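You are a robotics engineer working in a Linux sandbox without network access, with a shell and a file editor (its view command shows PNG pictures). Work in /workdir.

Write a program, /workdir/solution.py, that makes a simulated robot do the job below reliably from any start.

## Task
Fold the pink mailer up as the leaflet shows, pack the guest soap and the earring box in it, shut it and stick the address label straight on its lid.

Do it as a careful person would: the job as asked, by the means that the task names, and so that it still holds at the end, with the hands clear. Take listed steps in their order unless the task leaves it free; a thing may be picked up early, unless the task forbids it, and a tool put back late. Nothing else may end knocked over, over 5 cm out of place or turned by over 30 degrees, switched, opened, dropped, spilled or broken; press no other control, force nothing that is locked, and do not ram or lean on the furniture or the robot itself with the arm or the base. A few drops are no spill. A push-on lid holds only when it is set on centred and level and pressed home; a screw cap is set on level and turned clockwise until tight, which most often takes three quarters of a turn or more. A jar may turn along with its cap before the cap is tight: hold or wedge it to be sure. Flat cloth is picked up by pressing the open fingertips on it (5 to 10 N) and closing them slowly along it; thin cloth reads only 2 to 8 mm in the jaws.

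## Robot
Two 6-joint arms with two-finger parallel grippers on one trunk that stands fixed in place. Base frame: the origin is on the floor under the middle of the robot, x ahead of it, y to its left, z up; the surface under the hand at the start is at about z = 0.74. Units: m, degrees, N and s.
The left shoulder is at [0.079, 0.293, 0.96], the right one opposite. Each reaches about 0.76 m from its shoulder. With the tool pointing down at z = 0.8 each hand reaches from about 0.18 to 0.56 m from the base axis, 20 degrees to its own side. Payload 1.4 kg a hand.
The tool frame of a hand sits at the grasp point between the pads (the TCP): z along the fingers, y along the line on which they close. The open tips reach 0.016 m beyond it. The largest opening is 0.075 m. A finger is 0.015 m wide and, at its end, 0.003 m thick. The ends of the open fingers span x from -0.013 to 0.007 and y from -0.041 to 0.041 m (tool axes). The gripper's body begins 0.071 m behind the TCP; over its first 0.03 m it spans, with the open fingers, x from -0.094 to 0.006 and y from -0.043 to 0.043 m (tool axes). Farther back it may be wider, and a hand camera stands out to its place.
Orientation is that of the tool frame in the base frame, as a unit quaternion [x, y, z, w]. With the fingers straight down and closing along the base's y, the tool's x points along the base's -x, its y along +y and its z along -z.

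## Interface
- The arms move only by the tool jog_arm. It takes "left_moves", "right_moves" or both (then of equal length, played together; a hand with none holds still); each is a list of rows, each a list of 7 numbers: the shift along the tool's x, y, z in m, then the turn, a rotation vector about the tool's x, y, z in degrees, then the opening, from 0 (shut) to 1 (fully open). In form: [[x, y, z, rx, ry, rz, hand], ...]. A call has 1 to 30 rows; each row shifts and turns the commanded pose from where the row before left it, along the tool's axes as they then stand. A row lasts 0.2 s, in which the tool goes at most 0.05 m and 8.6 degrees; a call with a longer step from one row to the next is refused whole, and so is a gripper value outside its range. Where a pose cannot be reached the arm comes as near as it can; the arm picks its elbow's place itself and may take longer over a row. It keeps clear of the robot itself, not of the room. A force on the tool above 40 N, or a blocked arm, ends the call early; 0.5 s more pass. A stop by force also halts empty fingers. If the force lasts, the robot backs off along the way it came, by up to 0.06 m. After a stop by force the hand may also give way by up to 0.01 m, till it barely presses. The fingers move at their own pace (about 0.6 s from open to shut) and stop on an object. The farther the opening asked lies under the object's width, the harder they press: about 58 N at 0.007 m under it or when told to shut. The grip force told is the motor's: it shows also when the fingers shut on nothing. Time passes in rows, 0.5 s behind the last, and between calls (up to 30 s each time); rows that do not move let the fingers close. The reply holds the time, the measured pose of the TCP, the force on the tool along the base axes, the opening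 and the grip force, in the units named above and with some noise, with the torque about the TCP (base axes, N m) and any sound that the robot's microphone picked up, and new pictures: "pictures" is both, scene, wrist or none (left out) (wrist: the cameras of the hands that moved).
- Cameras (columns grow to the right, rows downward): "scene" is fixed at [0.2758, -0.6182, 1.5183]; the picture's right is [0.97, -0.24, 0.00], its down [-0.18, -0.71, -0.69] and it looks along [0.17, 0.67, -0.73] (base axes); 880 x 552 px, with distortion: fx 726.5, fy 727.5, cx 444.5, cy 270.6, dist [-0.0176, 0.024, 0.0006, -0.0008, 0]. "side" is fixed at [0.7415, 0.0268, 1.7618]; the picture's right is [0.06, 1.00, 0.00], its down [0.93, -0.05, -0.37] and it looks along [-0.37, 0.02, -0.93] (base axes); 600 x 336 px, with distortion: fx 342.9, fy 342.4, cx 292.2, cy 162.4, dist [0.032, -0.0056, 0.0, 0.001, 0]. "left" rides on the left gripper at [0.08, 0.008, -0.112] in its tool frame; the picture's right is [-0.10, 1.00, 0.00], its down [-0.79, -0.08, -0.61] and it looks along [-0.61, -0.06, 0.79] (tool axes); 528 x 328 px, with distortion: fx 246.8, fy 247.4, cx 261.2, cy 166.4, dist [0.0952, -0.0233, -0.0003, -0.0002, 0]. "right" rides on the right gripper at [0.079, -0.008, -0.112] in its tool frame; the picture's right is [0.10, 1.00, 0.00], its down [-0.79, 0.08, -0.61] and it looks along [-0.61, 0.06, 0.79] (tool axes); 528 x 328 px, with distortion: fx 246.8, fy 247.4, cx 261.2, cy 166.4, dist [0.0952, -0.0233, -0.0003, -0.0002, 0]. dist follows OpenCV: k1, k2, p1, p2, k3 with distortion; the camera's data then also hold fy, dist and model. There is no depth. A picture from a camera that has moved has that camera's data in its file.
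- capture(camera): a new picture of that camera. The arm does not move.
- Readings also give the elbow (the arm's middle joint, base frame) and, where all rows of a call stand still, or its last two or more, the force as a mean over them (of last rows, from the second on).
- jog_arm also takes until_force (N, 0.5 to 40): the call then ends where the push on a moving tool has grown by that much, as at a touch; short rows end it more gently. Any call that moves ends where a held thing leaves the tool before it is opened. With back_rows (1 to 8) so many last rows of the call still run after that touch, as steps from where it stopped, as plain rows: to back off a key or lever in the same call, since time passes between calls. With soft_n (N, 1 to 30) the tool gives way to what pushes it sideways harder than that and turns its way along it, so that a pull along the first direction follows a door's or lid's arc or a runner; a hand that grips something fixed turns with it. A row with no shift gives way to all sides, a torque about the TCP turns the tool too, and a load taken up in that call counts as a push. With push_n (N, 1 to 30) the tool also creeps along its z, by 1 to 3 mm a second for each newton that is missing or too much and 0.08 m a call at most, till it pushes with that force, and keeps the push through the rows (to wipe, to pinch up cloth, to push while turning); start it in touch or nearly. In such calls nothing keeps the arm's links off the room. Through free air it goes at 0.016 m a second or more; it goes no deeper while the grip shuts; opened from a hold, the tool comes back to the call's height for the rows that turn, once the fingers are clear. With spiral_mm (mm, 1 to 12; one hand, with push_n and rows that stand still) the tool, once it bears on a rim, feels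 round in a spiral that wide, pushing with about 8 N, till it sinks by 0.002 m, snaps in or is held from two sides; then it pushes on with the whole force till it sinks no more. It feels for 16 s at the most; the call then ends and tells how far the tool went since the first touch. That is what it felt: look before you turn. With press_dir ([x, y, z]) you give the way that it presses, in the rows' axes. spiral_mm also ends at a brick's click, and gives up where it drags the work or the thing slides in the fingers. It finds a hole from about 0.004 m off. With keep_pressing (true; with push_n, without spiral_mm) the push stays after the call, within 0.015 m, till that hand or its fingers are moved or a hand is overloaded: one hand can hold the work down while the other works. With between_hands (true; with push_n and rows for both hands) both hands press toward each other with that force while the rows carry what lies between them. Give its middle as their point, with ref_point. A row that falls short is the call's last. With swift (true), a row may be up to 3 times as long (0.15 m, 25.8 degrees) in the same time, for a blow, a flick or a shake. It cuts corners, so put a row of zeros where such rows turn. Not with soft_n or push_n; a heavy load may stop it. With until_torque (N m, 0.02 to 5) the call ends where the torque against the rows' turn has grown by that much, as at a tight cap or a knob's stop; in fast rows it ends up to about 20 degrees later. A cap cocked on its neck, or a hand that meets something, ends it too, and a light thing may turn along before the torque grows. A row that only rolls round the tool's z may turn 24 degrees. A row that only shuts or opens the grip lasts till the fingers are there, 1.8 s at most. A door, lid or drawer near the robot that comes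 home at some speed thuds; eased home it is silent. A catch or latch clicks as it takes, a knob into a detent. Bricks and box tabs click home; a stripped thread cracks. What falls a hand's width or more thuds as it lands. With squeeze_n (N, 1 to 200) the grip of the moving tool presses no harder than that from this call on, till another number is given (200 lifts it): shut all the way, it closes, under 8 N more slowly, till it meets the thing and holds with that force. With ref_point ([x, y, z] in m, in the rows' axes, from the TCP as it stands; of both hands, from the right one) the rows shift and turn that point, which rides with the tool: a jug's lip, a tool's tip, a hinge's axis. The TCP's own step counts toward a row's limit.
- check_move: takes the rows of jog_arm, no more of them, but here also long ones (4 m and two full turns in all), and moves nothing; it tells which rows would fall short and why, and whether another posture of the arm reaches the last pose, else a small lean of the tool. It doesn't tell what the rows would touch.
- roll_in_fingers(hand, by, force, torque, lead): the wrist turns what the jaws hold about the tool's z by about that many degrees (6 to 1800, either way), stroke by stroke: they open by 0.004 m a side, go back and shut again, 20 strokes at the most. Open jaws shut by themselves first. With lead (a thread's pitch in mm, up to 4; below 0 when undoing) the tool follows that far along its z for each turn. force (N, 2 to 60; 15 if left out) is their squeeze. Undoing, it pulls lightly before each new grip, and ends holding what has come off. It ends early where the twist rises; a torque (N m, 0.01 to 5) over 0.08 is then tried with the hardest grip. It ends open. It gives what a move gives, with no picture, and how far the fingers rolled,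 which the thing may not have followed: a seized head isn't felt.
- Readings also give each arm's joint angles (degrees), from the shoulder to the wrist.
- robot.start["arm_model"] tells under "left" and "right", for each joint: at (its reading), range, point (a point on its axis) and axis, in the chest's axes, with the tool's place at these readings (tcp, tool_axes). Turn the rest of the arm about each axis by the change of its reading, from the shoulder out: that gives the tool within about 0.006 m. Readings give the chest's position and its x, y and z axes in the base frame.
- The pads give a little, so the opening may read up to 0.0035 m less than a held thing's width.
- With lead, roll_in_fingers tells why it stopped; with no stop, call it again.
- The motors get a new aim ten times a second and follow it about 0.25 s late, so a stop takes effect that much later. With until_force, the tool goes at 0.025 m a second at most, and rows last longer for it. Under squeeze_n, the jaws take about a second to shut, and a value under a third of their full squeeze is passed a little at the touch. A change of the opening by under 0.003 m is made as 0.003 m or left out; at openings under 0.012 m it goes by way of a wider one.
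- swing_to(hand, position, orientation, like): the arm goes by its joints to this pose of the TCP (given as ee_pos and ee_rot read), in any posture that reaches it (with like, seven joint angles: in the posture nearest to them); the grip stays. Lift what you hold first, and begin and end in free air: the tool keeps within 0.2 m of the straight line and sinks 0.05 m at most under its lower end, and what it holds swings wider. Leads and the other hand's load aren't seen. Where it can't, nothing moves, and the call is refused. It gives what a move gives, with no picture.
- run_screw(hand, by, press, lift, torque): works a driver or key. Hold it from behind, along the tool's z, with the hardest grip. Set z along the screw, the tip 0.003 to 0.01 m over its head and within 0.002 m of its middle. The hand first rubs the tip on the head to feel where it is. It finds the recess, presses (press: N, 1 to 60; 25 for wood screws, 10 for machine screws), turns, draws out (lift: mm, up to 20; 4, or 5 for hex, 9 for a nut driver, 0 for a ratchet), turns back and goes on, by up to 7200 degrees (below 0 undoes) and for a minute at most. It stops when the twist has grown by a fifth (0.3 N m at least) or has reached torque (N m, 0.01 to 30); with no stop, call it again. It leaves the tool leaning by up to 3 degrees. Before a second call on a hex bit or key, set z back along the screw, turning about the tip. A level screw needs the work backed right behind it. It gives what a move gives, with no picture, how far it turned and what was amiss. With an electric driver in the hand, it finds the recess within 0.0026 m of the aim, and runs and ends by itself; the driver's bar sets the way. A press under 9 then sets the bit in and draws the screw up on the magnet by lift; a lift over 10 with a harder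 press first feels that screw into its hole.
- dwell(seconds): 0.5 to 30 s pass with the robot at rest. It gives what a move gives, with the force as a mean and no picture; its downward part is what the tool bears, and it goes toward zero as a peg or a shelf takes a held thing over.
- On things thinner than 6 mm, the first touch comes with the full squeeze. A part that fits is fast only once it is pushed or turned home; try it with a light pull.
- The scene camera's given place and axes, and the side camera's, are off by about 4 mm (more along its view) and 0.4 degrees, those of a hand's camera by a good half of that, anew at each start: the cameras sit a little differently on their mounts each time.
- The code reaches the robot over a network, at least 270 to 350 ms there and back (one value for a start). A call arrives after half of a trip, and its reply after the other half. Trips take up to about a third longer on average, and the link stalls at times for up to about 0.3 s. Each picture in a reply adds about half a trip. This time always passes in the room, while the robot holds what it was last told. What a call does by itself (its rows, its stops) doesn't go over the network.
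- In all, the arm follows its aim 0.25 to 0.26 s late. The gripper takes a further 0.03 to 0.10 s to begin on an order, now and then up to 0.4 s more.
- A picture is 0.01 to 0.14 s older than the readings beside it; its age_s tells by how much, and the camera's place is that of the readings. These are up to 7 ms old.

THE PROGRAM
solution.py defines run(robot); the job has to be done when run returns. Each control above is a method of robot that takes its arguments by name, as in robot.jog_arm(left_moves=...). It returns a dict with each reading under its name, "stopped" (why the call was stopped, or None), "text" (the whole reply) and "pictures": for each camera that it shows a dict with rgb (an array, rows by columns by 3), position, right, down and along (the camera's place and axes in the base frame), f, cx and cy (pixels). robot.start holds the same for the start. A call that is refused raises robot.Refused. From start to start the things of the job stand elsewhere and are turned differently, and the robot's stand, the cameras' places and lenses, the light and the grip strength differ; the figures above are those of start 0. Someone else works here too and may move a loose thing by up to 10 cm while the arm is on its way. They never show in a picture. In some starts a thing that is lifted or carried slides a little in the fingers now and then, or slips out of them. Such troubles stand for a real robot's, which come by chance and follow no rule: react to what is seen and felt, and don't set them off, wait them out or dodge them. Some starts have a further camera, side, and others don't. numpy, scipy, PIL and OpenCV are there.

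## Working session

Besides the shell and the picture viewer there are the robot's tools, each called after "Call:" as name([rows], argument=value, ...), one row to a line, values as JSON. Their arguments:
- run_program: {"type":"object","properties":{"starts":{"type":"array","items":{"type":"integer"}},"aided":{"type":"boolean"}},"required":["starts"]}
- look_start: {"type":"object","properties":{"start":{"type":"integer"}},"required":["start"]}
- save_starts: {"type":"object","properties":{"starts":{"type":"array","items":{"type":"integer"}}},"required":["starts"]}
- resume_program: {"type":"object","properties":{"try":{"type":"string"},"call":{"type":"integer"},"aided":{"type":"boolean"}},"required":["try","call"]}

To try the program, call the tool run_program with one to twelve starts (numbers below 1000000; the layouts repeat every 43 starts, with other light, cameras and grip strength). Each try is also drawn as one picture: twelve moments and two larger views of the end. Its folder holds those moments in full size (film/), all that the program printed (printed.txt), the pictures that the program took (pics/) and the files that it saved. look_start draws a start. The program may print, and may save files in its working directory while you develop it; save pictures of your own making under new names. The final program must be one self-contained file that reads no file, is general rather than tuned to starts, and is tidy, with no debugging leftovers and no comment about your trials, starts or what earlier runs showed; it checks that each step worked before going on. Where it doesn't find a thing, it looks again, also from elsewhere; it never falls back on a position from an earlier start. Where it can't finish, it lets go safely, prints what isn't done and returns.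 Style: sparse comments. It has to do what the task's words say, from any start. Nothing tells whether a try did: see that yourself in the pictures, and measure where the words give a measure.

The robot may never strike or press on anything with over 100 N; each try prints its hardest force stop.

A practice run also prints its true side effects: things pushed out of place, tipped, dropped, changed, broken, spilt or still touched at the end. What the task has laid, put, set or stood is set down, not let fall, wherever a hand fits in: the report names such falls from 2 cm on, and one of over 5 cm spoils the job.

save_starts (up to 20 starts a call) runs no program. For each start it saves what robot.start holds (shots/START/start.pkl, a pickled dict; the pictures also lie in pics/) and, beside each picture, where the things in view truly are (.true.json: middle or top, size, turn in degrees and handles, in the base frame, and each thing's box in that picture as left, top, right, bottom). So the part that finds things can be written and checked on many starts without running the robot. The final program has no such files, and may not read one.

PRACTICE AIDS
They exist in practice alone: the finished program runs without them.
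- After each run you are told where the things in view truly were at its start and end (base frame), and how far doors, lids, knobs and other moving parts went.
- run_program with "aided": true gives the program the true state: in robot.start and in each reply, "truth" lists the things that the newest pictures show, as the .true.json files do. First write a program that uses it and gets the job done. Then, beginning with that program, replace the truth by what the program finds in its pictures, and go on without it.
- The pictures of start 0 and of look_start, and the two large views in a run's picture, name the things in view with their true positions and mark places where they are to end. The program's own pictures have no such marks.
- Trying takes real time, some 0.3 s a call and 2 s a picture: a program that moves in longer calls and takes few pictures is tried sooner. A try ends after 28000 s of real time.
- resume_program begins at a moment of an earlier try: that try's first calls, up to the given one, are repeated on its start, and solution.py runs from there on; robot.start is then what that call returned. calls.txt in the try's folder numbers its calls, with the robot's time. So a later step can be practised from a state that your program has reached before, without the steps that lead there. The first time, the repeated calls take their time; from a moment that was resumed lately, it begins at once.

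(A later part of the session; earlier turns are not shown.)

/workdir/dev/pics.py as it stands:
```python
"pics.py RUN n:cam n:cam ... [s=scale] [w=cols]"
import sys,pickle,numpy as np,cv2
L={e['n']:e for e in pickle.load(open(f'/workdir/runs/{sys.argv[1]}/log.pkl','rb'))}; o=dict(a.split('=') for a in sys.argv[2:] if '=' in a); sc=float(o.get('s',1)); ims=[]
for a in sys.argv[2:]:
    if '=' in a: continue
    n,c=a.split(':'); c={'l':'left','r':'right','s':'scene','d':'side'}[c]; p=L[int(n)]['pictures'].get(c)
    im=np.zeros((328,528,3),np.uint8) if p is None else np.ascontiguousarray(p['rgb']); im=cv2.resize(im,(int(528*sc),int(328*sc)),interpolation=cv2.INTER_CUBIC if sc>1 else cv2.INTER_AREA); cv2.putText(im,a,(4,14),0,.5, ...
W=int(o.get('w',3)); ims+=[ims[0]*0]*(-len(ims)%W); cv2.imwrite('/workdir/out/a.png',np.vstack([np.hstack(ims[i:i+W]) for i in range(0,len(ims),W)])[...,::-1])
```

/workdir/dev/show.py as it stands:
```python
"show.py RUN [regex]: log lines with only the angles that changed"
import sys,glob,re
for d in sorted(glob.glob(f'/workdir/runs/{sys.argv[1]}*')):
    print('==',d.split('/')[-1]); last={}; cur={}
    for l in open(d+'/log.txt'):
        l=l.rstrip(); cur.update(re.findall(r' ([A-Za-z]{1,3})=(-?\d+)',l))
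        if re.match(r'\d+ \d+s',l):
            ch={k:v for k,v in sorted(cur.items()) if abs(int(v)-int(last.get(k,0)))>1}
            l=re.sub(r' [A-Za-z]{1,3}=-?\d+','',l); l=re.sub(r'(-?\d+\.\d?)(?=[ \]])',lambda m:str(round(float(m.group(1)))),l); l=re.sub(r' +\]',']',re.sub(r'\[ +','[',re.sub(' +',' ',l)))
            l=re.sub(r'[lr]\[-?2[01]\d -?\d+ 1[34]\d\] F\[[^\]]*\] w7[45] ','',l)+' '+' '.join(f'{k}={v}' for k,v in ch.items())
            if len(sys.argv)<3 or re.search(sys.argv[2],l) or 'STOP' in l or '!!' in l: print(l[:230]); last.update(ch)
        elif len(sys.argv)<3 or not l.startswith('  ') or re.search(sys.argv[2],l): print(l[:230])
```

View /workdir/out/a.png

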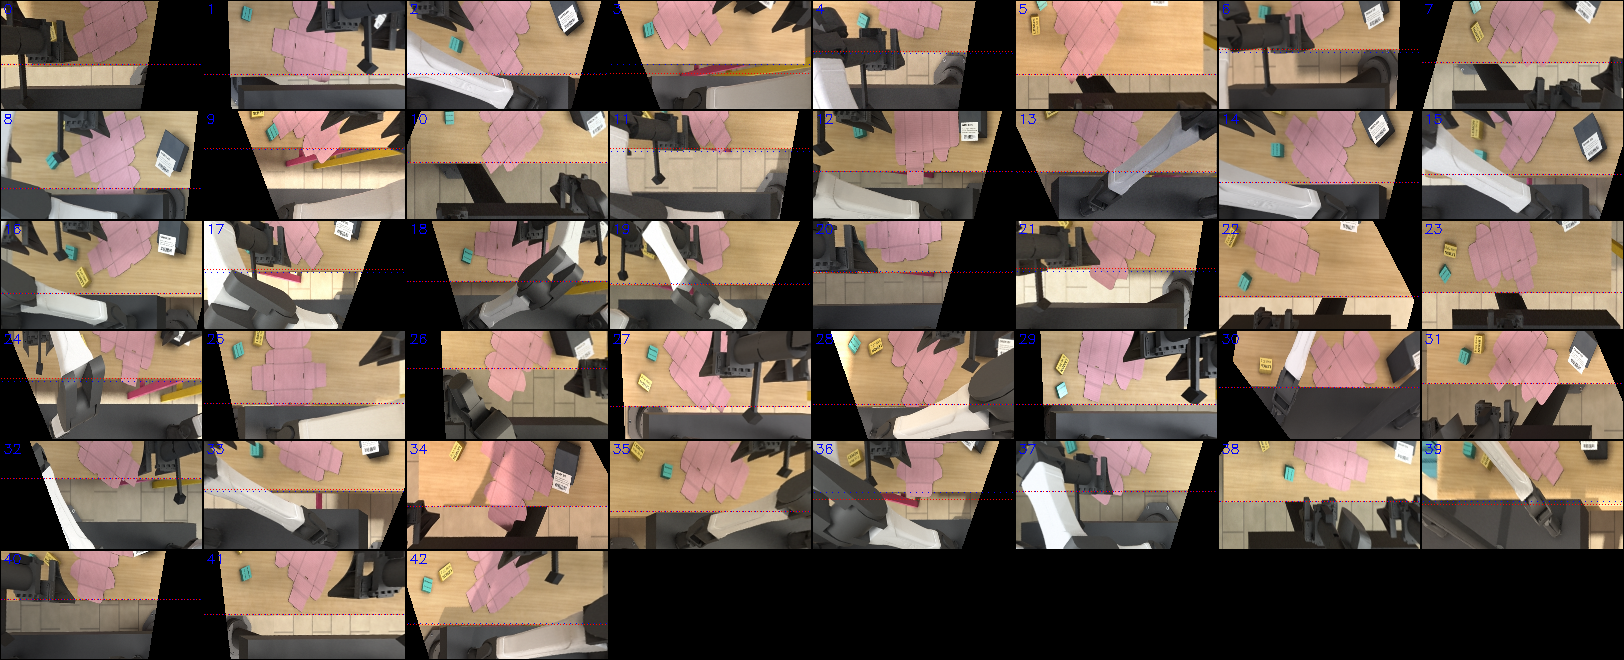

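```bash
cd /workdir && for s in 107 119; do python3 dev/show.py 055_start$s | grep -v 'locate:15 M([-0-9,]*) *$' | sed -n '/## packed/,$p' | cut -c1-200 | head -60; done
```

```text
## packed [399.3  11.7] -94
209 538s hold_lid:571 l[-65 55 107] F[0 -5 1] w2 M(-5,-3,1) soap(-30,5,12,-90,t0) box(32,1,12,-90,t0) 
212 544s fold_over:588 l[-65 57 107] F[-3 -4 0] w2 r[27 52 200] F[3 2 1] w49 M(-6,-4,-2) soap(-31,6,12,-93,t0) box(31,-2,12,-93,t0) L=3 LWg=5 T=26
213 546s chase:267 l[-65 57 107] F[-3 -6 0] w3 r[27 50 199] F[3 9 2] w49 M(-6,-4,-2) soap(-30,6,12,-93,t0) box(31,-2,12,-94,t0) T=28
214 549s fold_over:594 l[-64 57 107] F[0 -3 0] w2 r[33 35 140] F[0 -2 3] w48 M(-3,0,1) soap(-28,9,12,-90,t0) box(35,4,12,-90,t0) L=1 LWg=2 T=122
215 552s fold_over:598 l[-64 55 107] F[-1 -3 0] w2 r[28 47 135] F[2 -2 3] w11 M(-5,-2,1) soap(-29,6,12,-90,t0) box(33,2,12,-90,t0) T=164
216 555s leave:604 l[-120 65 163] F[23 0 -9] w43 M(-74,5,5,t14) soap(-96,10,57,-87,t14) box(-35,9,43,-87,t14) L=-2 LWg=-6
217 576s fold_tuck:614 l[-121 63 163] F[21 3 -7] w43 r[-10 45 169] F[-21 -1 5] w10 M(-76,3,5,t14) soap(-98,8,58,-87,t14) box(-36,7,44,-88,t14) 
218 597s fold_tuck:614 l[-121 63 164] F[21 2 -6] w43 r[-10 45 170] F[-21 -1 6] w10 M(-77,3,5,t14) soap(-99,8,58,-87,t14) box(-36,7,45,-88,t14) 
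219 600s leave:604 r[25 38 244] F[-1 0 -3] w52 M(-54,12,-4) soap(-80,24,12,-93,t0) box(-16,13,12,-96,t0) F=90 L=2 LWg=1 T=100
220 603s clear:224 M(-66,-10,15) soap(-94,-5,12,-77,t0) box(-29,2,12,-78,t0) B=91
222 606s clear:224 r[196 -70 145] F[2 -4 -2] w75 M(-7,-3,1) 
224 612s hold_lid:571 l[-64 50 108] F[1 -4 1] w2 M(-6,-3,2) soap(-33,9,12,-90,t0) 
227 619s fold_over:588 l[-64 52 107] F[-1 -2 0] w2 r[105 41 102] F[3 -4 1] w50 M(-8,-0,1) soap(-33,11,12,-91,t0) box(31,2,12,-93,t0) RWg=59
228 621s chase:267 l[-64 51 108] F[-1 3 -1] w2 r[103 42 104] F[1 -3 1] w50 M(-8,-1,1) RWg=62
229 623s chase:267 l[-64 50 108] F[-3 3 1] w2 r[102 46 105] F[0 1 -1] w50 M(-7,-2,1) soap(-34,10,12,-91,t0) box(32,1,12,-93,t0) 
230 626s fold_over:594 l[-63 50 107] F[-3 0 0] w2 r[57 38 104] F[2 -7 1] w48 M(-6,-1,2) soap(-32,11,12,-90,t0) box(33,2,12,-92,t0) RWg=127
231 629s fold_over:598 l[-65 50 108] F[-3 -1 -1] w2 r[50 45 102] F[6 -7 3] w6 M(-9,-2,1) soap(-35,9,12,-91,t0) box(30,-0,12,-93,t0) RWg=172
232 633s leave:604 l[-147 48 153] F[0 -1 -2] w43 M(-13,-2,-1) soap(-39,11,12,-93,t0) box(25,-0,12,-95,t0) 
235 638s fold_over:588 l[-108 40 98] F[-2 -3 0] w50 r[49 49 104] F[1 -1 0] w6 M(-12,3,-1,t1) soap(-38,17,13,-93,t1) box(26,5,13,-95,t1) LWg=68
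236 640s chase:267 l[-106 40 99] F[-3 1 -1] w50 r[48 48 104] F[2 -2 0] w6 M(-13,3,-1,t1) soap(-39,17,13,-93,t1) LWg=70
237 642s chase:267 l[-104 42 100] F[-3 2 -2] w50 r[46 47 104] F[3 1 0] w6 M(-16,4,-3,t1) soap(-41,18,13,-95,t1) box(22,4,13,-97,t1) LWg=76
238 644s chase:267 l[-103 44 102] F[-2 -6 -1] w50 r[46 46 105] F[2 7 0] w6 M(-18,4,-4,t1) soap(-43,19,14,-96,t1) box(21,4,13,-98,t1) LWg=79
239 647s fold_over:594 l[-58 42 103] F[0 -1 2] w48 r[46 45 104] F[1 3 1] w6 M(-19,2,-5,t1) soap(-45,18,14,-97,t1) box(19,2,13,-99,t1) L=0 LWg=57 T=98
240 650s fold_over:598 l[-55 54 102] F[-16 -2 5] w3 r[52 46 102] F[12 -1 3] w6 M(-7,-1,-1) soap(-33,12,13,-92,t0) box(32,1,12,-94,t0) L=3 LWg=10
241 654s leave:604 l[-152 39 104] F[0 3 -1] w52 M(-14,-2,-2) soap(-40,11,12,-93,t0) box(24,-0,12,-95,t0) LWg=28 T=93
242 657s leave:604 r[152 31 105] F[-1 6 -2] w52 M(-15,1,-0) soap(-41,13,12,-92,t0) box(24,3,12,-94,t0) RWg=104
243 661s clear:224 r[196 -68 141] F[0 3 -1] w75 M(-15,1,-0) 
TROUBLE fold wings failed: it did not take ['until:870']
245 663s clear:224 r[198 -66 143] F[2 -4 -2] w75 M(-7,-3,1) 
## flaps [400.1  84.7] -82
wall 3769
## packed [402.5   8.8] -95
209 500s hold_lid:571 l[-62 52 108] F[1 -4 0] w2 M(3,-3,-0) soap(-33,0,12,-90,t0) box(32,2,12,90,t0) 
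212 506s fold_over:588 l[-62 55 109] F[1 -11 0] w2 r[27 53 200] F[2 3 2] w50 M(3,-1,-3) soap(-33,4,12,-93,t0) box(32,2,12,87,t0) L=2 LWg=2 T=25
213 507s chase:267 l[-62 56 109] F[-2 -13 -1] w2 r[27 48 198] F[3 6 1] w50 M(3,-1,-3) box(32,2,12,86,t0) T=30
214 510s fold_over:594 l[-62 55 108] F[0 1 1] w2 r[33 36 138] F[-1 1 3] w48 M(5,1,-0) soap(-31,3,12,-90,t0) box(34,4,12,90,t0) T=127
215 513s fold_over:598 l[-62 53 108] F[-2 2 0] w2 r[28 45 135] F[5 -6 4] w15 M(3,-0,-0) soap(-33,3,12,-90,t0) box(33,4,12,90,t0) T=158
216 516s leave:604 l[-118 64 162] F[23 3 -8] w44 M(-66,8,4,t14) soap(-99,7,54,-88,t14) box(-35,12,41,92,t14) L=-2 LWg=-5 T=160
217 538s fold_tuck:614 l[-120 63 163] F[20 4 -8] w44 r[-10 44 169] F[-22 -1 5] w13 M(-67,7,4,t14) soap(-100,5,56,-88,t14) box(-36,11,44,92,t14) 
218 558s fold_tuck:614 l[-120 63 164] F[20 2 -7] w44 r[-10 44 169] F[-20 -2 5] w13 M(-67,7,4,t14) soap(-100,5,57,-88,t14) 
219 561s leave:604 r[26 39 243] F[-1 4 0] w52 M(-48,19,-6) soap(-86,26,12,-96,t0) box(-19,19,12,84,t0) L=2 LWg=1 T=97
220 564s clear:224 M(-48,19,-6) 
222 567s clear:224 l[-196 -74 141] F[1 -4 -1] w75 M(3,-3,-0) 
224 573s hold_lid:571 l[-62 48 109] F[-3 4 3] w2 M(3,-3,-0) soap(-36,0,12,-89,t0) 
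227 579s fold_over:588 l[-62 50 109] F[-1 -4 0] w2 r[104 44 103] F[2 -2 1] w50 M(2,-2,-1) soap(-36,1,12,-90,t0) box(31,1,12,89,t0) RWg=56
228 583s fold_over:594 l[-61 52 109] F[-1 2 0] w2 r[58 38 104] F[1 -3 1] w47 M(4,4,-0) soap(-35,5,12,-89,t0) box(32,6,13,90,t0) RWg=128
229 586s fold_over:598 l[-62 48 109] F[-5 6 4] w2 r[50 43 100] F[7 -5 3] w6 M(2,-3,-0) soap(-36,-1,12,-90,t0) box(31,-0,12,89,t0) RWg=172
230 589s leave:604 l[-145 48 156] F[2 -6 -1] w44 M(-1,-1,-2) soap(-39,3,12,-92,t0) box(28,0,12,88,t0) 
232 589s locate:15 M(-1,-1,-2) box(28,0,12,87,t0) 
233 594s fold_over:588 l[-101 35 102] F[1 -4 0] w50 r[48 51 102] F[2 -2 0] w6 M(-2,9,-4,t1) soap(-41,13,13,-93,t1) box(26,10,13,86,t1) LWg=32
234 596s chase:267 l[-100 48 105] F[1 -6 0] w50 r[47 46 101] F[-1 2 1] w6 M(-4,3,-3) soap(-43,7,12,-93,t0) box(25,4,12,87,t0) 
235 599s fold_over:594 l[-56 42 102] F[-3 0 0] w48 r[47 46 101] F[2 -1 0] w6 M(-4,4,-4) soap(-42,8,12,-93,t0) box(25,5,12,86,t0) 
236 601s fold_over:598 l[-55 48 104] F[-10 -4 3] w2 r[50 43 100] F[11 -2 2] w6 M(2,-2,-0) soap(-37,1,12,-90,t0) box(31,1,12,89,t0) LWg=6 T=94
237 605s leave:604 l[-149 34 104] F[0 3 -2] w52 M(-2,-1,-3) soap(-41,3,12,-92,t0) box(26,1,12,87,t0) LWg=18
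238 608s leave:604 r[151 32 104] F[-2 3 -1] w53 M(-4,3,-1) soap(-42,6,12,-90,t0) box(24,6,12,89,t0) RWg=104
239 612s clear:224 l[-191 -83 140] F[-1 5 1] w75 M(-4,3,-1) 
TROUBLE fold wings failed: it did not take ['until:870']
241 614s clear:224 l[-189 -85 141] F[1 -4 -1] w75 M(3,-3,-0) 
## flaps [437.1  64.1] -104
wall 3565
```

```bash
cd /workdir && for s in 96 105 101; do python3 dev/show.py 055_start$s | grep -v 'locate:15 M([-0-9,]*) *$' | sed -n '/## packed/,/## shut/p' | sed 's/soap([^)]*) //; s/box([^)]*) //' | cut -c1-150 | grep -v 'clear:224\|settle' | head -62; done
```

```text
## packed [407.4  15. ] -96
205 504s hold_lid:571 l[-63 54 110] F[-1 -2 2] w2 M(-5,-1,0) 
208 511s fold_over:588 l[-63 56 110] F[-1 -10 3] w2 r[26 57 200] F[4 3 0] w50 M(-6,-2,-3) L=2 LWg=4 T=33
209 512s chase:267 l[-63 64 111] F[1 -5 1] w2 r[23 26 196] F[0 0 2] w50 M(-4,9,-2) LWg=2 T=23
210 514s chase:267 l[-62 62 111] F[-1 6 1] w2 r[27 41 196] F[0 1 2] w50 M(-4,11,0) 
211 516s chase:267 l[-61 54 111] F[-1 5 2] w2 r[27 54 198] F[-1 1 1] w50 M(-2,2,0,t1) L=-1
212 519s fold_over:594 l[-62 54 111] F[0 -3 1] w2 r[35 45 135] F[0 1 2] w48 M(-2,0,0,t1) 
213 521s fold_over:598 l[-62 52 111] F[-2 -3 2] w2 r[32 54 131] F[6 -4 4] w2 M(-3,-4,0) T=4
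214 525s leave:604 l[-146 56 151] F[1 -1 -2] w44 M(-5,-5,0) 
215 528s leave:604 r[24 42 241] F[-1 2 -1] w52 M(-5,-6,0) T=13
218 538s hold_lid:571 l[-64 52 110] F[0 -2 1] w2 M(-6,-2,1) 
221 544s fold_over:588 l[-63 57 110] F[1 -11 0] w2 r[22 38 200] F[2 0 1] w50 M(-4,1,-2) L=2 T=53
222 546s chase:267 l[-63 57 110] F[1 -9 0] w2 r[23 39 200] F[-2 4 4] w50 M(-4,2,-2) 
223 547s chase:267 l[-63 57 110] F[1 -3 1] w2 r[24 42 199] F[-1 2 4] w50 M(-4,2,-1) T=55
224 549s chase:267 l[-62 57 110] F[-2 4 4] w2 r[26 44 200] F[0 1 4] w50 M(-4,3,-1) 
225 552s fold_over:594 l[-62 56 110] F[2 -3 2] w2 r[32 38 137] F[0 -2 1] w53 M(-3,1,2) L=-2 LWg=0 T=110
226 555s fold_over:598 l[-64 56 110] F[-3 2 3] w2 r[27 41 135] F[8 -8 5] w52 M(-7,3,2) T=113
227 558s leave:604 l[-146 54 151] F[0 0 -3] w44 M(-9,3,1,t1) T=116
228 561s leave:604 r[25 39 240] F[0 1 -2] w52 M(-1,9,1) T=68
231 571s hold_lid:571 l[-63 53 111] F[0 -4 2] w2 M(-6,-1,1) L=0
234 577s fold_over:588 l[-64 61 111] F[1 -5 0] w2 r[25 22 194] F[0 -2 0] w50 M(-7,9,1,t1) L=2
235 579s chase:267 l[-62 54 110] F[1 -4 2] w2 r[26 45 198] F[2 -4 0] w50 M(-5,2,0) L=0
236 582s fold_over:594 l[-62 54 111] F[1 -1 1] w2 r[34 38 136] F[1 -4 2] w52 M(-5,1,2) L=-2 T=112
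237 586s fold_over:598 l[-65 56 110] F[-2 -2 2] w2 r[30 43 130] F[3 -3 2] w49 M(-8,3,2) T=120
238 589s leave:604 l[-147 56 155] F[1 -5 -1] w44 M(-11,2,2,t1) L=-4 T=122
239 592s leave:604 r[25 38 241] F[-1 1 -2] w52 M(-9,4,2) L=-1 T=72
TROUBLE fold tuck failed: it did not take ['until:870']
244 605s hold_lid:571 l[-63 54 108] F[-1 3 0] w2 M(-6,-1,1) 
247 612s fold_over:588 l[-64 60 110] F[-1 -3 0] w2 r[105 43 101] F[3 -5 0] w50 M(-8,7,0,t2) RWg=62
248 613s chase:267 l[-64 57 110] F[-3 4 0] w2 r[104 43 101] F[2 -1 -1] w50 M(-6,5,1,t1) RWg=64
249 615s chase:267 l[-62 56 109] F[-3 3 0] w2 r[104 46 102] F[4 -5 -1] w50 M(-4,5,2,t1) RWg=67
250 617s chase:267 l[-62 55 109] F[-4 2 0] w2 r[103 47 103] F[4 -4 -1] w50 M(-4,5,2,t1) 
251 620s fold_over:594 l[-60 57 111] F[1 -3 -1] w2 r[59 43 103] F[1 -2 1] w48 M(-1,6,1,t2) LWg=-2 RWg=122
252 623s fold_over:598 l[-63 53 108] F[-3 5 0] w2 r[52 50 98] F[4 -4 0] w6 M(-5,-4,-1,t1) LWg=2 RWg=172
253 626s leave:604 l[-145 58 157] F[0 1 1] w44 M(-8,-3,-1,t1) 
254 626s locate:15 M(-8,-3,-1,t1) 
255 626s locate:15 M(-9,-3,-1,t1) 
256 632s fold_over:588 l[-103 52 106] F[-1 -4 0] w50 r[49 48 99] F[0 1 0] w6 M(-9,-10,1,t1) LWg=51
257 635s fold_over:594 l[-56 44 106] F[0 -7 0] w48 r[48 51 101] F[2 -1 0] w6 M(-10,-2,-1,t2) L=-3 LWg=134
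258 637s fold_over:598 l[-48 50 103] F[-1 -4 0] w7 r[49 50 100] F[1 4 0] w6 M(-9,-3,-1,t2) LWg=172
259 641s leave:604 l[-148 38 108] F[-2 6 -1] w52 M(-10,-3,-1,t1) LWg=94
260 644s leave:604 r[152 36 105] F[-1 5 -1] w50 M(-12,-0,1) RWg=104
## flaps [442.5  17.3] -99
265 656s shut_lid:638 l[-45 38 154] F[0 5 3] w52 M(-6,-3,1) L=1 T=108
266 659s shut_lid:641 l[-45 9 123] F[-1 5 5] w52 M(-6,-0,-1) L=18 T=116
267 662s shut_lid:643 l[-45 8 123] F[0 -2 2] w46 M(-6,2,-1) L=24
268 668s shut_lid:646 l[-45 -20 83] F[-1 0 2] w0 M(-3,22,-6) STOP row 24 (left hand): the held thing left the tool; the commanded L=79 T=99
269 670s shut_lid:651 l[-47 -13 86] F[0 0 0] w0 M(-3,22,-6) STOP row 1 (left hand): the held thing left the tool; the commanded p 
270 674s shut_lid:651 l[-47 -46 70] F[-2 -1 18] w66 M(-3,22,-6) L=82 T=97
271 676s shut_lid:652 l[-49 -50 64] F[-2 -1 22] w66 M(-3,22,-6) 
274 681s shut_lid:656 r[56 -44 70] F[9 -2 32] w0 M(-6,-5,1) L=84 T=94
275 683s shut_lid:657 r[44 -37 107] F[0 -1 -2] w0 M(-6,-5,1) 
276 686s shut_lid:658 l[-44 -58 126] F[1 0 -2] w66 M(-6,-3,0) T=96
283 698s press_lid:669 l[-49 -38 69] F[-3 0 28] w0 r[58 -38 68] F[7 0 36] w0 M(-6,-4,1) L=88 T=90
284 701s press_lid:670 l[-46 -33 118] F[0 1 -1] w0 r[46 -33 119] F[1 1 -2] w0 M(-6,-4,1) L=83 T=95
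287 711s press_lid:669 l[-50 -38 69] F[-4 -2 28] w0 r[56 -38 69] F[8 -1 33] w0 M(-6,-5,1) L=88 T=90
288 713s press_lid:670 l[-46 -33 117] F[0 -1 -2] w0 r[46 -35 119] F[0 1 -2] w0 M(-6,-5,1) L=83 T=95
TROUBLE close lid failed: it did not take ['until:870']
## shut [471.3   8.7] -107
## packed [405.   17.4] -95
197 509s hold_lid:571 l[-63 51 107] F[0 -4 1] w2 M(-4,6,1) 
200 515s fold_over:588 l[-64 56 107] F[0 -8 -1] w2 r[25 53 200] F[2 2 2] w49 M(-4,9,-2) L=3 T=30
201 517s chase:267 l[-64 56 107] F[-4 -2 2] w2 r[24 50 198] F[1 5 0] w49 M(-4,8,-2) T=34
202 520s fold_over:594 l[-63 57 107] F[0 -3 0] w2 r[31 37 139] F[0 -4 3] w48 M(-2,11,-0) L=1 T=122
203 523s fold_over:598 l[-63 54 107] F[-1 -2 0] w2 r[26 47 136] F[2 -1 4] w14 M(-4,8,1) T=157
204 526s leave:604 l[-119 65 162] F[24 1 -8] w43 M(-73,16,4,t14) L=-2 LWg=-5 T=159
205 548s fold_tuck:614 l[-120 63 163] F[22 3 -7] w43 r[-10 46 169] F[-21 -1 5] w13 M(-75,15,5,t14) 
206 568s fold_tuck:614 l[-121 63 163] F[21 3 -7] w43 r[-11 46 170] F[-22 -1 5] w13 M(-75,15,5,t14) 
207 572s leave:604 r[24 40 242] F[0 1 -3] w52 M(-61,18,-2) L=1 LWg=-0 T=97
212 584s hold_lid:571 l[-64 49 106] F[-1 0 2] w2 M(-2,8,1) 
215 590s fold_over:588 l[-65 50 107] F[-1 -4 0] w2 r[105 41 101] F[2 -4 0] w50 M(-3,8,1) L=3 RWg=60
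216 592s chase:267 l[-64 49 107] F[-3 -3 -1] w2 r[103 42 102] F[2 1 1] w50 M(-3,8,1) RWg=62
217 596s fold_over:594 l[-63 50 108] F[-1 -2 -1] w2 r[56 39 104] F[1 -7 0] w48 M(-1,10,1,t1) RWg=128
218 598s fold_over:598 l[-65 48 107] F[-4 3 3] w2 r[49 48 102] F[4 4 2] w7 M(-3,6,1) RWg=172
219 602s leave:604 l[-148 46 151] F[0 0 -3] w43 M(-6,6,-0) 
220 602s locate:15 M(-6,6,-0) 
222 608s fold_over:588 l[-105 44 100] F[-3 1 -1] w50 r[47 46 101] F[2 -2 0] w8 M(-2,1,6) LWg=45
223 611s fold_over:594 l[-60 38 101] F[-2 -4 2] w48 r[46 47 102] F[3 2 0] w7 M(-8,8,-1) LWg=129 T=95
224 614s fold_over:598 l[-51 45 98] F[-5 -6 3] w6 r[49 49 101] F[5 -3 0] w7 M(-1,7,2) LWg=172
225 617s leave:604 l[-153 37 103] F[0 4 -1] w52 M(-7,9,-1) LWg=94
226 621s leave:604 r[150 32 103] F[0 7 -1] w52 M(-8,11,-0) RWg=104
## flaps [401.7 102.4] -78
231 632s shut_lid:638 l[-50 34 148] F[-1 -1 2] w52 M(-2,6,1) T=111
232 634s shut_lid:641 l[-49 4 120] F[-1 3 5] w52 M(-2,6,1) L=20 T=116
233 636s shut_lid:643 l[-47 6 121] F[-2 -4 2] w50 M(-1,8,1) 
234 642s shut_lid:646 l[-46 -20 80] F[0 0 4] w44 M(1,11,1) L=62
235 646s shut_lid:651 l[-48 -37 67] F[-5 -4 22] w66 M(-2,11,2) L=79 T=99
236 648s shut_lid:652 l[-51 -42 62] F[-6 -5 26] w66 M(-2,11,2) RWg=106
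238 648s locate:15 M(-2,11,2) RWg=108
239 654s shut_lid:656 r[53 -42 66] F[-1 4 6] w0 M(-4,3,2) STOP row 17 (right hand): the force on the tool passed its limit at 4 RWg=133 T=96
TROUBLE stopped in row 17 (right hand): the force on the tool passed its limit at 40 N (the readings are from after th ['close_lid:673', 'shut_lid:656
246 667s press_lid:669 l[-55 -41 60] F[0 0 15] w0 r[54 -40 62] F[0 0 20] w0 M(-2,6,1) L=92
247 670s press_lid:670 l[-49 -33 120] F[0 0 -2] w0 r[50 -33 118] F[-1 1 -2] w0 M(-2,7,1) L=68 T=104
250 680s press_lid:669 l[-56 -38 60] F[0 0 12] w0 r[55 -40 62] F[0 -1 22] w0 M(-2,6,1) L=92
251 682s press_lid:670 l[-48 -32 120] F[1 0 -2] w0 r[49 -33 118] F[0 1 -3] w0 M(-3,6,2) L=69
TROUBLE close lid failed: stopped in row 17 (right hand): the force on the tool passed its limit at 40 N (the readings ['until:870']
## shut [404.8 105.4] -75
## packed [411.2   7.4] -92
203 516s hold_lid:571 l[-64 51 109] F[-2 3 2] w2 M(-6,18,0) 
206 523s fold_over:588 l[-64 55 109] F[-1 -4 -1] w2 r[25 56 200] F[3 2 1] w49 M(-6,19,-3) L=2 LWg=5 T=26
207 524s chase:267 l[-63 56 110] F[0 -13 -1] w2 r[25 51 199] F[2 5 0] w49 M(-5,20,-4) T=30
208 528s fold_over:594 l[-64 54 109] F[1 5 0] w2 r[30 38 141] F[1 -7 3] w52 M(-3,22,2) L=-2 LWg=-1 T=112
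209 531s fold_over:598 l[-61 52 112] F[-2 3 0] w2 r[28 47 130] F[1 -5 0] w16 M(1,20,0,t2) T=163
210 535s leave:604 l[-115 61 167] F[24 2 -9] w43 M(-67,23,3,t12) LWg=-6
211 556s fold_tuck:614 l[-118 61 168] F[21 3 -7] w43 r[-9 44 165] F[-22 0 4] w14 M(-68,23,3,t12) LWg=-8 T=165
212 577s fold_tuck:614 l[-118 60 168] F[20 4 -5] w43 r[-10 44 166] F[-21 -1 4] w14 M(-67,23,3,t12) 
213 580s leave:604 r[24 41 241] F[-1 0 -2] w52 M(-28,37,-9) L=1 LWg=-0 T=100
218 592s hold_lid:571 l[-63 48 108] F[-2 4 0] w2 M(-10,14,1) 
221 598s fold_over:588 l[-65 51 110] F[-1 0 2] w2 r[104 45 102] F[3 -2 1] w50 M(-12,16,-1,t1) RWg=56
222 600s chase:267 l[-63 50 109] F[-1 -4 0] w2 r[102 43 102] F[2 0 0] w50 M(-11,16,-1) RWg=60
223 604s fold_over:594 l[-63 51 109] F[0 -5 0] w2 r[55 40 105] F[2 -1 1] w48 M(-11,20,0) RWg=127
224 607s fold_over:598 l[-66 49 109] F[-3 4 0] w2 r[48 48 101] F[4 -4 0] w6 M(-13,17,0) LWg=2 RWg=172
225 610s leave:604 l[-146 51 157] F[3 -7 -1] w44 M(-14,18,-2) 
226 610s locate:15 M(-14,18,-2) 
228 616s fold_over:588 l[-106 41 103] F[-1 -4 2] w50 r[48 50 102] F[3 -2 -1] w6 M(-15,17,0,t1) LWg=62
229 617s chase:267 l[-104 44 104] F[1 -6 1] w50 r[46 48 102] F[2 -2 -2] w6 M(-15,16,0,t1) LWg=64
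230 620s fold_over:594 l[-59 41 104] F[2 -7 0] w48 r[46 48 102] F[2 2 0] w6 M(-18,20,-4) LWg=126
231 623s fold_over:598 l[-51 46 102] F[0 -8 0] w6 r[48 47 102] F[2 2 0] w6 M(-13,15,0) LWg=172
232 626s leave:604 l[-151 34 104] F[-3 6 -1] w52 M(-15,16,-2) LWg=94 T=97
233 630s leave:604 r[150 33 104] F[-1 4 -1] w53 M(-17,19,0) RWg=104
## flaps [443.4  36.2] -102
238 642s shut_lid:638 l[-48 34 148] F[1 6 2] w52 M(-10,15,0) T=114
239 645s shut_lid:641 l[-47 4 119] F[-1 4 7] w52 M(-9,16,0) L=22 T=116
240 648s shut_lid:643 l[-47 4 119] F[-2 1 5] w48 M(-10,17,0) L=25
241 653s shut_lid:646 l[-47 -23 80] F[-2 2 3] w45 M(-8,17,-1) L=63
242 657s shut_lid:651 l[-44 -19 78] F[-1 0 19] w66 M(-6,24,-1) F=88 L=58 T=99
243 660s shut_lid:652 l[-44 -22 72] F[-1 1 24] w67 M(-6,24,-1) 
246 663s shut_lid:656 r[78 -25 109] F[7 -3 10] w0 M(-11,15,0) STOP row 8 (right hand): the force on the tool passed its limit at 54 F=90
TROUBLE stopped in row 8 (right hand): the force on the tool passed its limit at 54 N (the readings are from after the ['close_lid:673', 'shut_lid:656
247 665s clear:222 l[-46 -24 76] F[-1 -1 2] w75 M(-11,15,0) L=62
254 679s press_lid:669 l[-53 -43 62] F[0 1 19] w0 r[57 -40 62] F[5 -3 26] w0 M(-39,21,-2) L=41 T=112
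255 682s press_lid:670 l[-50 -34 119] F[0 1 -2] w0 r[46 -33 119] F[0 0 -3] w0 M(-40,25,-3) L=27 T=100
TROUBLE a pose lies beyond a joint's range ['close_lid:673', 'shut_lid:637', 'arrive:61', 'cross:647']
TROUBLE close lid failed: a pose lies beyond a joint's range ['until:870']
## shut [472.6  61. ] -112
```

```bash
cd /workdir && python3 dev/show.py 055_start116 | grep -v 'locate:15 M([-0-9,]*) *$' | sed -n '/## arranged/,$p' | cut -c1-165 | grep -v 'clear:224\|settle' | sed -n '14,75p'; echo; python3 dev/show.py 055_start87 | grep -v 'locate:15 M([-0-9,]*) *$' | sed -n '/## arranged/,$p' | cut -c1-165 | grep -v 'clear:224\|settle' | grep -B3 -A3 'STOP' | head -50
```

```text
46 127s fold_back_ear:288 r[47 72 4] F[3 -4 28] w0 M(6,7,-1) 
48 132s catch:246 l[-107 77 0] F[-1 -2 4] w75 M(6,7,-1) 
49 136s fold_back_ear:299 l[-72 79 50] F[0 2 5] w35 r[46 73 6] F[3 -3 26] w0 M(6,7,-1) LBE=91
50 139s fold_back_ear:301 l[-41 74 9] F[-4 -3 8] w25 r[48 72 6] F[3 -1 26] w0 M(6,7,-1) LBE=172
51 142s let_up:281 l[-105 78 69] F[1 1 -2] w25 r[47 72 6] F[4 -2 26] w0 M(6,7,-1) LBE=92
54 151s take_back_ear:403 r[88 86 32] F[-2 5 4] w2 M(6,7,-1) 
55 158s crease_back:310 r[89 43 48] F[0 -1 6] w2 M(6,4,-1) B=58
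56 160s crease_back:310 r[88 42 48] F[0 -2 7] w2 M(6,5,-1) B=62
57 166s crease_back:312 r[88 58 99] F[0 1 -3] w36 M(6,13,-2) B=27
60 174s fold_front:329 r[24 85 9] F[3 2 22] w0 M(6,14,-1,t27) 
61 174s locate:15 M(6,14,-1,t27) RW=2
62 179s fold_front:334 l[-38 -33 28] F[-3 -2 2] w75 M(7,6,-1,t26) LW=2
63 183s fold_front:337 r[27 18 12] F[2 0 6] w0 M(3,4,-2,t2) STOP row 13 (right hand): the force on the tool passed its limit at 4 B=25 F=46 RBE=88
TROUBLE stopped in row 13 (right hand): the force on the tool passed its limit at 40 N (the readings are from after th ['fold_front:337', 'run:195', 'play:591']
67 189s locate:15 M(-69,12,-19,t26) 
68 189s locate:15 M(-69,12,-19,t26) 
69 189s locate:15 M(-69,12,-19,t26) 
70 195s fold_front:329 l[-183 -107 143] F[0 3 0] w75 r[24 85 9] F[6 -1 20] w0 M(4,11,-1,t26) 
71 195s locate:15 M(4,11,-1,t26) 
72 201s fold_front:334 l[-37 -30 23] F[-1 -8 6] w75 M(4,8,-1,t16) B=16 F=53 LW=3 RW=3
73 204s fold_front:337 r[33 16 7] F[4 0 27] w0 M(2,8,-3) B=3 F=58 L=-4 LW=1 RW=1
76 209s fold_front:343 l[-38 -15 54] F[1 -7 1] w30 r[36 17 5] F[5 3 26] w0 M(3,12,-1) F=119
77 210s chase:267 l[-37 -16 54] F[-1 -1 3] w30 r[35 18 6] F[3 4 26] w0 M(3,12,-1) 
78 212s chase:267 l[-34 -20 53] F[-1 -3 1] w30 r[34 18 6] F[5 4 27] w0 M(3,12,-1) F=115
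82 216s fold_front:350 l[-35 0 24] F[-1 -5 14] w24 r[35 18 7] F[2 0 24] w0 M(3,11,-1) F=158 LFE=-67 RFE=-67
83 219s fold_front:351 l[-36 -3 19] F[-1 -5 25] w24 M(3,11,-1) F=162 LFE=-79 RFE=-79
84 227s fold_front:352 l[-36 -3 19] F[0 -5 26] w24 r[34 18 7] F[3 2 23] w0 M(3,11,-1) 
85 229s let_up:281 l[-34 -68 90] F[-1 4 -1] w24 r[34 18 7] F[3 1 23] w0 M(3,11,-1) F=96 LFE=-45 RFE=-45
87 233s locate:15 M(13,10,-0,t9) 
88 239s take_back_ear:403 r[88 83 35] F[-4 3 4] w2 M(4,11,-1,t9) B=10 L=-2 RBE=90
89 242s haul:415 r[120 126 34] F[2 -5 4] w2 M(68,27,19,t9) 
90 242s locate:15 M(-1,9,-3,t9) 
91 242s locate:15 M(-1,9,-3,t9) 
92 245s square:424 r[90 73 86] F[0 0 -3] w36 M(7,7,-1,t9) 
94 248s locate:15 M(7,7,-1,t9) 
95 254s fold_front_ear:382 r[55 -39 7] F[6 0 27] w0 M(5,3,-3) F=90
97 261s fold_front_ear:392 l[-58 -50 29] F[0 3 0] w13 M(7,9,-1) F=87 LFE=165
98 263s fold_front_ear:392 l[-58 -50 29] F[-1 3 5] w7 M(7,9,-1) F=89 LFE=172
99 266s fold_front_ear:395 l[-111 -45 83] F[0 1 -3] w45 M(7,9,-1) F=84 LFE=94
101 270s locate:15 M(6,8,-2,t9) 
102 276s fold_front_ear:382 l[-47 16 3] F[0 -1 19] w0 M(6,7,-1) 
104 279s fold_front_ear:392 r[118 -106 79] F[0 0 2] w0 M(6,8,-1) !! right hand out of reac: row 7 (row 7: the arm would meet the robot's body; short by 0.013 m and 0
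TROUBLE row 7 (row 7: the arm would meet the robot's body; short by 0.013 m and 0.0 degrees) ['fold_front_ear:392', 'run:195', 'play:591']
108 286s locate:15 M(5,8,-1,t10) 
109 286s locate:15 M(5,8,-1,t10) 
110 286s locate:15 M(5,8,-1,t10) 
111 292s fold_front_ear:382 l[-47 15 3] F[-2 -2 17] w0 M(6,7,-1) 
113 295s fold_front_ear:392 r[118 -106 81] F[1 1 2] w0 M(6,8,-1) !! right hand out of reac: row 7 (row 7: the arm would meet the robot's body; short by 0.015 m and 0
TROUBLE row 7 (row 7: the arm would meet the robot's body; short by 0.015 m and 0.0 degrees) ['fold_front_ear:392', 'run:195', 'play:591']
117 301s locate:15 M(5,8,-1,t11) 
118 301s locate:15 M(5,8,-1,t11) 
119 301s locate:15 M(5,8,-1,t11) 
120 308s fold_front_ear:382 l[-47 14 3] F[-1 0 16] w0 M(6,6,-1) B=12
122 311s fold_front_ear:392 r[119 -106 85] F[0 0 2] w0 M(6,8,-1) !! right hand out of reac: row 7 (row 7: the arm would meet the robot's body; short by 0.019 m and 0
TROUBLE row 7 (row 7: the arm would meet the robot's body; short by 0.019 m and 0.0 degrees) ['fold_front_ear:392', 'run:195', 'play:591']
126 318s locate:15 M(5,8,-1,t12) 
127 318s locate:15 M(5,8,-1,t12) 
128 318s locate:15 M(5,8,-1,t12) 
TROUBLE fold front ear failed: row 7 (row 7: the arm would meet the robot's body; short by 0.019 m and 0.0 degrees) ['make_creases:892', 'until:870']
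129 324s take_back_ear:403 r[88 84 32] F[-2 5 4] w2 M(7,9,-1,t12) L=-0
130 326s haul:415 r[91 98 32] F[1 -6 2] w2 M(14,16,2,t11) 
131 326s locate:15 M(3,9,-3,t11) 

28 78s fold_back_ear:288 l[-47 75 1] F[-2 -2 19] w0 M(11,2,-3) 
30 83s catch:246 r[108 74 8] F[-1 2 19] w75 M(11,2,-3) 
31 87s fold_back_ear:299 l[-47 73 2] F[1 4 11] w0 r[86 74 54] F[4 0 7] w36 M(9,2,-3) RBE=67
32 89s fold_back_ear:301 l[-49 76 4] F[-3 0 7] w0 r[99 71 44] F[0 5 1] w25 M(2,1,-4) STOP row 5 (right hand): the force on the tool passed its limit at 42 RBE=46
TROUBLE stopped in row 5 (right hand): the force on the tool passed its limit at 42 N (the readings are from after the ['fold_back_ear:301', 'run:195', 'play:591']
39 102s fold_back_ear:288 l[-47 75 1] F[0 0 18] w0 M(11,2,-3) 
41 106s fold_back_ear:299 l[-48 74 2] F[1 0 10] w0 r[74 80 46] F[4 -5 0] w35 M(11,2,-3) RBE=84
--
161 415s stroke_side:508 l[-88 11 21] F[0 -1 18] w12 M(15,1,-3) 
162 417s stroke_side:510 l[-86 14 23] F[1 1 10] w9 M(15,1,-3) 
163 420s let_go:530 r[104 8 105] F[1 2 -4] w30 M(15,1,-3) RFE=96
166 425s roll_side:480 r[244 14 21] F[-2 -1 -2] w0 M(14,1,-3) label(332,32,68,-23,t0) feeder(350,78,37,-23,t0) STOP row 15 (right hand): the force on the tool passed
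TROUBLE stopped in row 15 (right hand): the force on the tool passed its limit at 40 N (the readings are from after th ['build_walls:545', 'roll_side:480', 'run:195'
167 427s clear:222 l[-89 15 24] F[0 0 2] w30 M(14,1,-3) 
## walls [405.3   9.6] -97
```

```bash
cd /workdir && python3 dev/show.py 055_start116 | grep -v 'locate:15 M([-0-9,]*) *$' | sed -n '/^129 /,$p' | cut -c1-165 | grep -v 'clear:224\|settle' | head -40; echo; python3 dev/show.py 055_start89 | grep -v 'locate:15 M([-0-9,]*) *$' | sed -n '/## walls/,$p' | cut -c1-185 | grep -v 'clear:224\|settle' | head -50; python3 dev/show.py 055_start89 | grep  'soap(' | head; python3 dev/pics.py 055_start87 166:s 166:r 165:s 169:s 30:r 31:r
```

```text
129 324s take_back_ear:403 r[88 84 32] F[-2 5 4] w2 M(7,9,-1,t12) L=-0
130 326s haul:415 r[91 98 32] F[1 -6 2] w2 M(14,16,2,t11) 
131 326s locate:15 M(3,9,-3,t11) 
132 326s locate:15 M(3,9,-3,t11) 
133 334s crease_back:310 r[88 42 47] F[0 -1 6] w2 M(9,-2,2) B=58 RBE=93
134 336s crease_back:310 r[88 40 47] F[1 0 7] w2 M(9,-2,2) B=62
135 342s crease_back:312 r[88 58 101] F[0 1 -3] w36 M(7,18,-1,t26) B=26 RBE=90
137 345s locate:15 M(7,18,-1,t26) 
138 350s fold_front_ear:382 l[-47 14 3] F[0 -1 19] w0 M(6,1,-1) F=89 LFE=90
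140 358s fold_front_ear:392 r[55 -49 30] F[0 3 0] w14 M(7,7,-0) F=87 RFE=166
141 359s fold_front_ear:392 r[55 -49 30] F[2 -1 0] w8 M(7,7,-0) F=90 RFE=172
142 363s fold_front_ear:395 r[110 -45 84] F[1 1 -3] w46 M(7,7,-0) F=83 RFE=94
144 367s locate:15 M(6,12,-0,t25) 
145 372s crease_side:362 r[28 83 8] F[0 -1 20] w0 M(7,7,-1,t25) 
146 372s locate:15 M(7,7,-1,t25) 
147 380s crease_side:371 l[-80 25 153] F[-3 -4 -1] w75 M(7,7,-1,t25) B=24 LI=6 LT=7 LW=74 RW=4
148 382s crease_side:372 l[-172 26 156] F[1 1 -2] w75 M(7,6,-1,t24) LI=1 LT=1
150 386s locate:15 M(7,6,-1,t24) 
151 391s crease_side:362 l[-29 81 1] F[1 -1 9] w0 M(7,7,-1,t24) 
152 391s locate:15 M(7,7,-1,t24) 
153 399s crease_side:371 r[80 22 154] F[1 -4 -1] w75 M(7,8,-1,t24) RI=6 RT=7 RW=73
154 401s crease_side:372 r[175 26 158] F[0 -4 -1] w75 M(7,8,-1,t25) RI=1 RT=1
156 405s locate:15 M(7,8,-1,t25) 
## creased [357. -35.] -91
157 410s take_back_ear:403 l[-88 85 32] F[-4 -7 2] w2 M(8,6,-2,t25) LBE=90
158 412s haul:415 l[-86 73 32] F[2 6 6] w2 M(9,-4,-1,t24) 
159 412s locate:15 M(4,8,-2,t24) 
160 412s locate:15 M(4,8,-2,t24) 
161 420s raise_back:447 l[-89 46 52] F[-1 -3 9] w2 M(7,7,-3) B=56
164 426s take_back_ear:403 r[88 52 50] F[0 1 3] w2 M(7,7,-1) 
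165 429s raise_back:450 l[-87 35 99] F[1 1 -3] w36 M(7,8,-1) 
166 435s raise_back:452 r[90 24 40] F[2 0 8] w2 M(7,8,-1) B=90 L=-5
168 438s haul:415 r[38 78 41] F[4 -4 6] w2 M(-23,39,16) L=-8 RBE=106 RW=32
171 441s haul:415 r[66 29 43] F[0 0 3] w2 M(-0,9,-3) L=-11 RBE=117
174 444s raise_back:459 r[75 26 40] F[-1 1 14] w2 M(9,6,-1) 
177 449s trim_front:468 l[-36 -67 48] F[-3 -2 2] w0 M(9,6,-1) !! left hand out of reach: row 11 (row 11: the arm would meet the other arm; short by 0.008 m and 0 deg
TROUBLE row 11 (row 11: the arm would meet the other arm; short by 0.008 m and 0.0 degrees) ['build_walls:534', 'trim_front:468', 'run:195', 'play:591']
178 451s clear:222 r[77 4 27] F[-1 -1 1] w24 M(10,4,-1) B=46 RBE=93 RFE=84
## walls [378.2  -0.5] -78
wall 2148

## walls [402.5 114. ] -97
197 492s pack:736 r[453 3 172] F[1 4 1] w75 M(-1,9,1) 
198 495s take:694 l[-370 103 50] F[0 -2 3] w75 M(-1,9,1) 
199 496s take:694 l[-393 107 50] F[4 -5 1] w75 M(-1,9,1) 
200 498s take:700 l[-392 106 13] F[0 0 2] w75 M(-1,9,1) 
201 505s take:702 l[-391 104 10] F[1 -2 0] w18 M(-1,9,1) soap(-393,98,23,-103,t91) 
202 507s take:703 l[-390 105 36] F[0 0 -3] w18 M(-1,9,1) soap(-394,99,48,-103,t91) 
203 507s pack:88 M(-1,9,1) soap(-395,99,49,-103,t91) 
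TROUBLE the guest soap is not in the fingers ['pack:87', 'pack:739', 'take:703', 'check_hold:708']
204 509s clear:222 l[-390 106 37] F[1 0 -2] w40 M(-1,9,1) soap(-394,99,22,-103,t90) 
207 516s pack:736 r[453 4 172] F[0 4 0] w75 M(-1,9,1) 
208 518s take:694 l[-395 106 49] F[0 0 2] w75 M(-1,9,1) 
209 520s take:700 l[-394 108 14] F[0 -1 3] w75 M(-1,9,1) 
210 527s take:702 l[-393 109 12] F[1 -2 1] w18 M(-1,9,1) soap(-398,100,23,-103,t90) 
211 529s take:703 l[-392 108 37] F[-1 1 -4] w18 M(-1,9,1) soap(-397,99,45,-103,t90) 
212 529s pack:88 M(-1,9,1) soap(-397,99,46,-103,t90) 
TROUBLE the guest soap is not in the fingers ['pack:87', 'pack:739', 'take:703', 'check_hold:708']
213 531s clear:222 l[-394 108 38] F[0 0 -2] w40 M(-1,9,1) soap(-397,99,22,-104,t90) 
TROUBLE pack failed: the guest soap is not in the fingers ['until:870']
218 540s pack:736 r[454 4 173] F[0 5 0] w75 M(-1,9,1) 
219 542s take:694 l[-351 -46 48] F[0 0 2] w75 M(-1,9,1) 
220 544s take:700 l[-357 -46 12] F[1 0 2] w75 M(-1,9,1) 
221 548s take:702 l[-357 -44 11] F[-1 1 2] w49 M(-1,9,1) box(-364,-51,9,-103,t0) 
222 550s take:703 l[-356 -44 38] F[0 1 -3] w49 M(-1,9,1) box(-363,-52,35,-103,t0) 
223 553s pack:742 l[-194 11 85] F[0 0 -3] w49 M(-1,9,1) box(-196,1,84,-91,t0) 
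226 557s pack:745 l[32 15 80] F[-1 -4 0] w49 M(-1,9,1,t1) box(33,2,79,-91,t0) 
227 560s put:711 l[29 10 13] F[-3 -5 10] w49 M(-0,11,1) box(30,-1,12,-91,t0) 
228 562s put:712 l[30 13 14] F[-1 -1 2] w59 M(-0,13,1) box(30,0,12,-92,t0) 
229 564s pack:747 l[33 -39 108] F[2 5 -1] w59 M(-0,13,1) box(30,1,12,-92,t0) 
230 564s pack:88 M(-0,13,1) 
## packed [405.5 113. ] -97
235 577s hold_lid:571 l[-64 55 111] F[2 -4 0] w2 M(-1,11,1) box(29,-1,12,-92,t0) 
238 583s fold_over:588 l[-65 59 111] F[2 -11 1] w3 r[24 54 203] F[4 1 1] w49 M(-3,15,-3) box(27,-0,12,-95,t0) L=3 LWg=4 T=24
239 586s fold_over:594 l[-63 59 111] F[2 -5 0] w2 r[33 39 139] F[1 -1 4] w48 M(-0,20,-0) box(30,7,12,-92,t0) LWg=1 T=123
240 588s fold_over:598 l[-64 56 111] F[1 -4 1] w2 r[29 49 134] F[6 -6 2] w11 M(-2,15,1) box(29,3,12,-92,t0) L=0 T=164
241 592s leave:604 l[-120 69 169] F[24 -6 -6] w43 M(-69,23,4,t13) box(-37,12,49,-90,t13) LWg=-6
242 613s fold_tuck:614 l[-121 67 169] F[22 -4 -4] w43 r[-9 49 172] F[-18 -2 4] w11 M(-70,20,4,t13) box(-37,9,50,-90,t13) 
243 634s fold_tuck:614 l[-121 66 169] F[18 1 -4] w43 r[-9 49 172] F[-19 -1 4] w10 M(-69,20,4,t12) box(-37,8,50,-90,t12) T=166
244 637s leave:604 r[24 41 242] F[-2 1 -1] w52 M(-43,32,-6) box(-6,25,12,-102,t0) LWg=-0 T=100
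TROUBLE a place is out of reach ['fold_wings:618', 'hold_lid:569', 'arrive:61', 'cross:645']
TROUBLE fold wings failed: a place is out of reach ['until:870']
## flaps [434.8 151.7] -104
wall 3376
12 33s take:702 l[252 155 10] F[7 -3 3] w44 M(8,-5,1) soap(247,162,9,131,t0) 
13 35s take:703 l[252 154 34] F[-1 1 -3] w44 M(8,-5,1) soap(247,162,32,131,t0) 
14 38s put:711 l[243 236 9] F[-7 2 4] w44 M(8,-5,1) soap(241,243,9,123,t0) 
36 96s take:703 l[16 330 33] F[3 3 -3] w44 M(9,3,1) soap(6,329,31,180,t0) 
37 99s put:711 l[2 361 18] F[-4 -5 15] w42 M(9,3,1) soap(-6,363,10,-179,t2) 
38 101s put:712 l[4 362 11] F[-2 -2 1] w52 M(9,3,1) soap(-7,382,22,180,t90) 
39 102s park:733 l[6 362 49] F[7 6 0] w52 M(9,3,1) soap(-6,381,23,180,t89) 
40 106s clear:224 l[-105 184 140] F[5 2 1] w75 r[35 -206 142] F[-1 -3 -1] w75 M(9,3,1) soap(-7,382,22,180,t90) 
201 505s take:702 l[-391 104 10] F[1 -2 0] w18 M(-1,9,1) soap(-393,98,23,-103,t91) 
202 507s take:703 l[-390 105 36] F[0 0 -3] w18 M(-1,9,1) soap(-394,99,48,-103,t91) 
```

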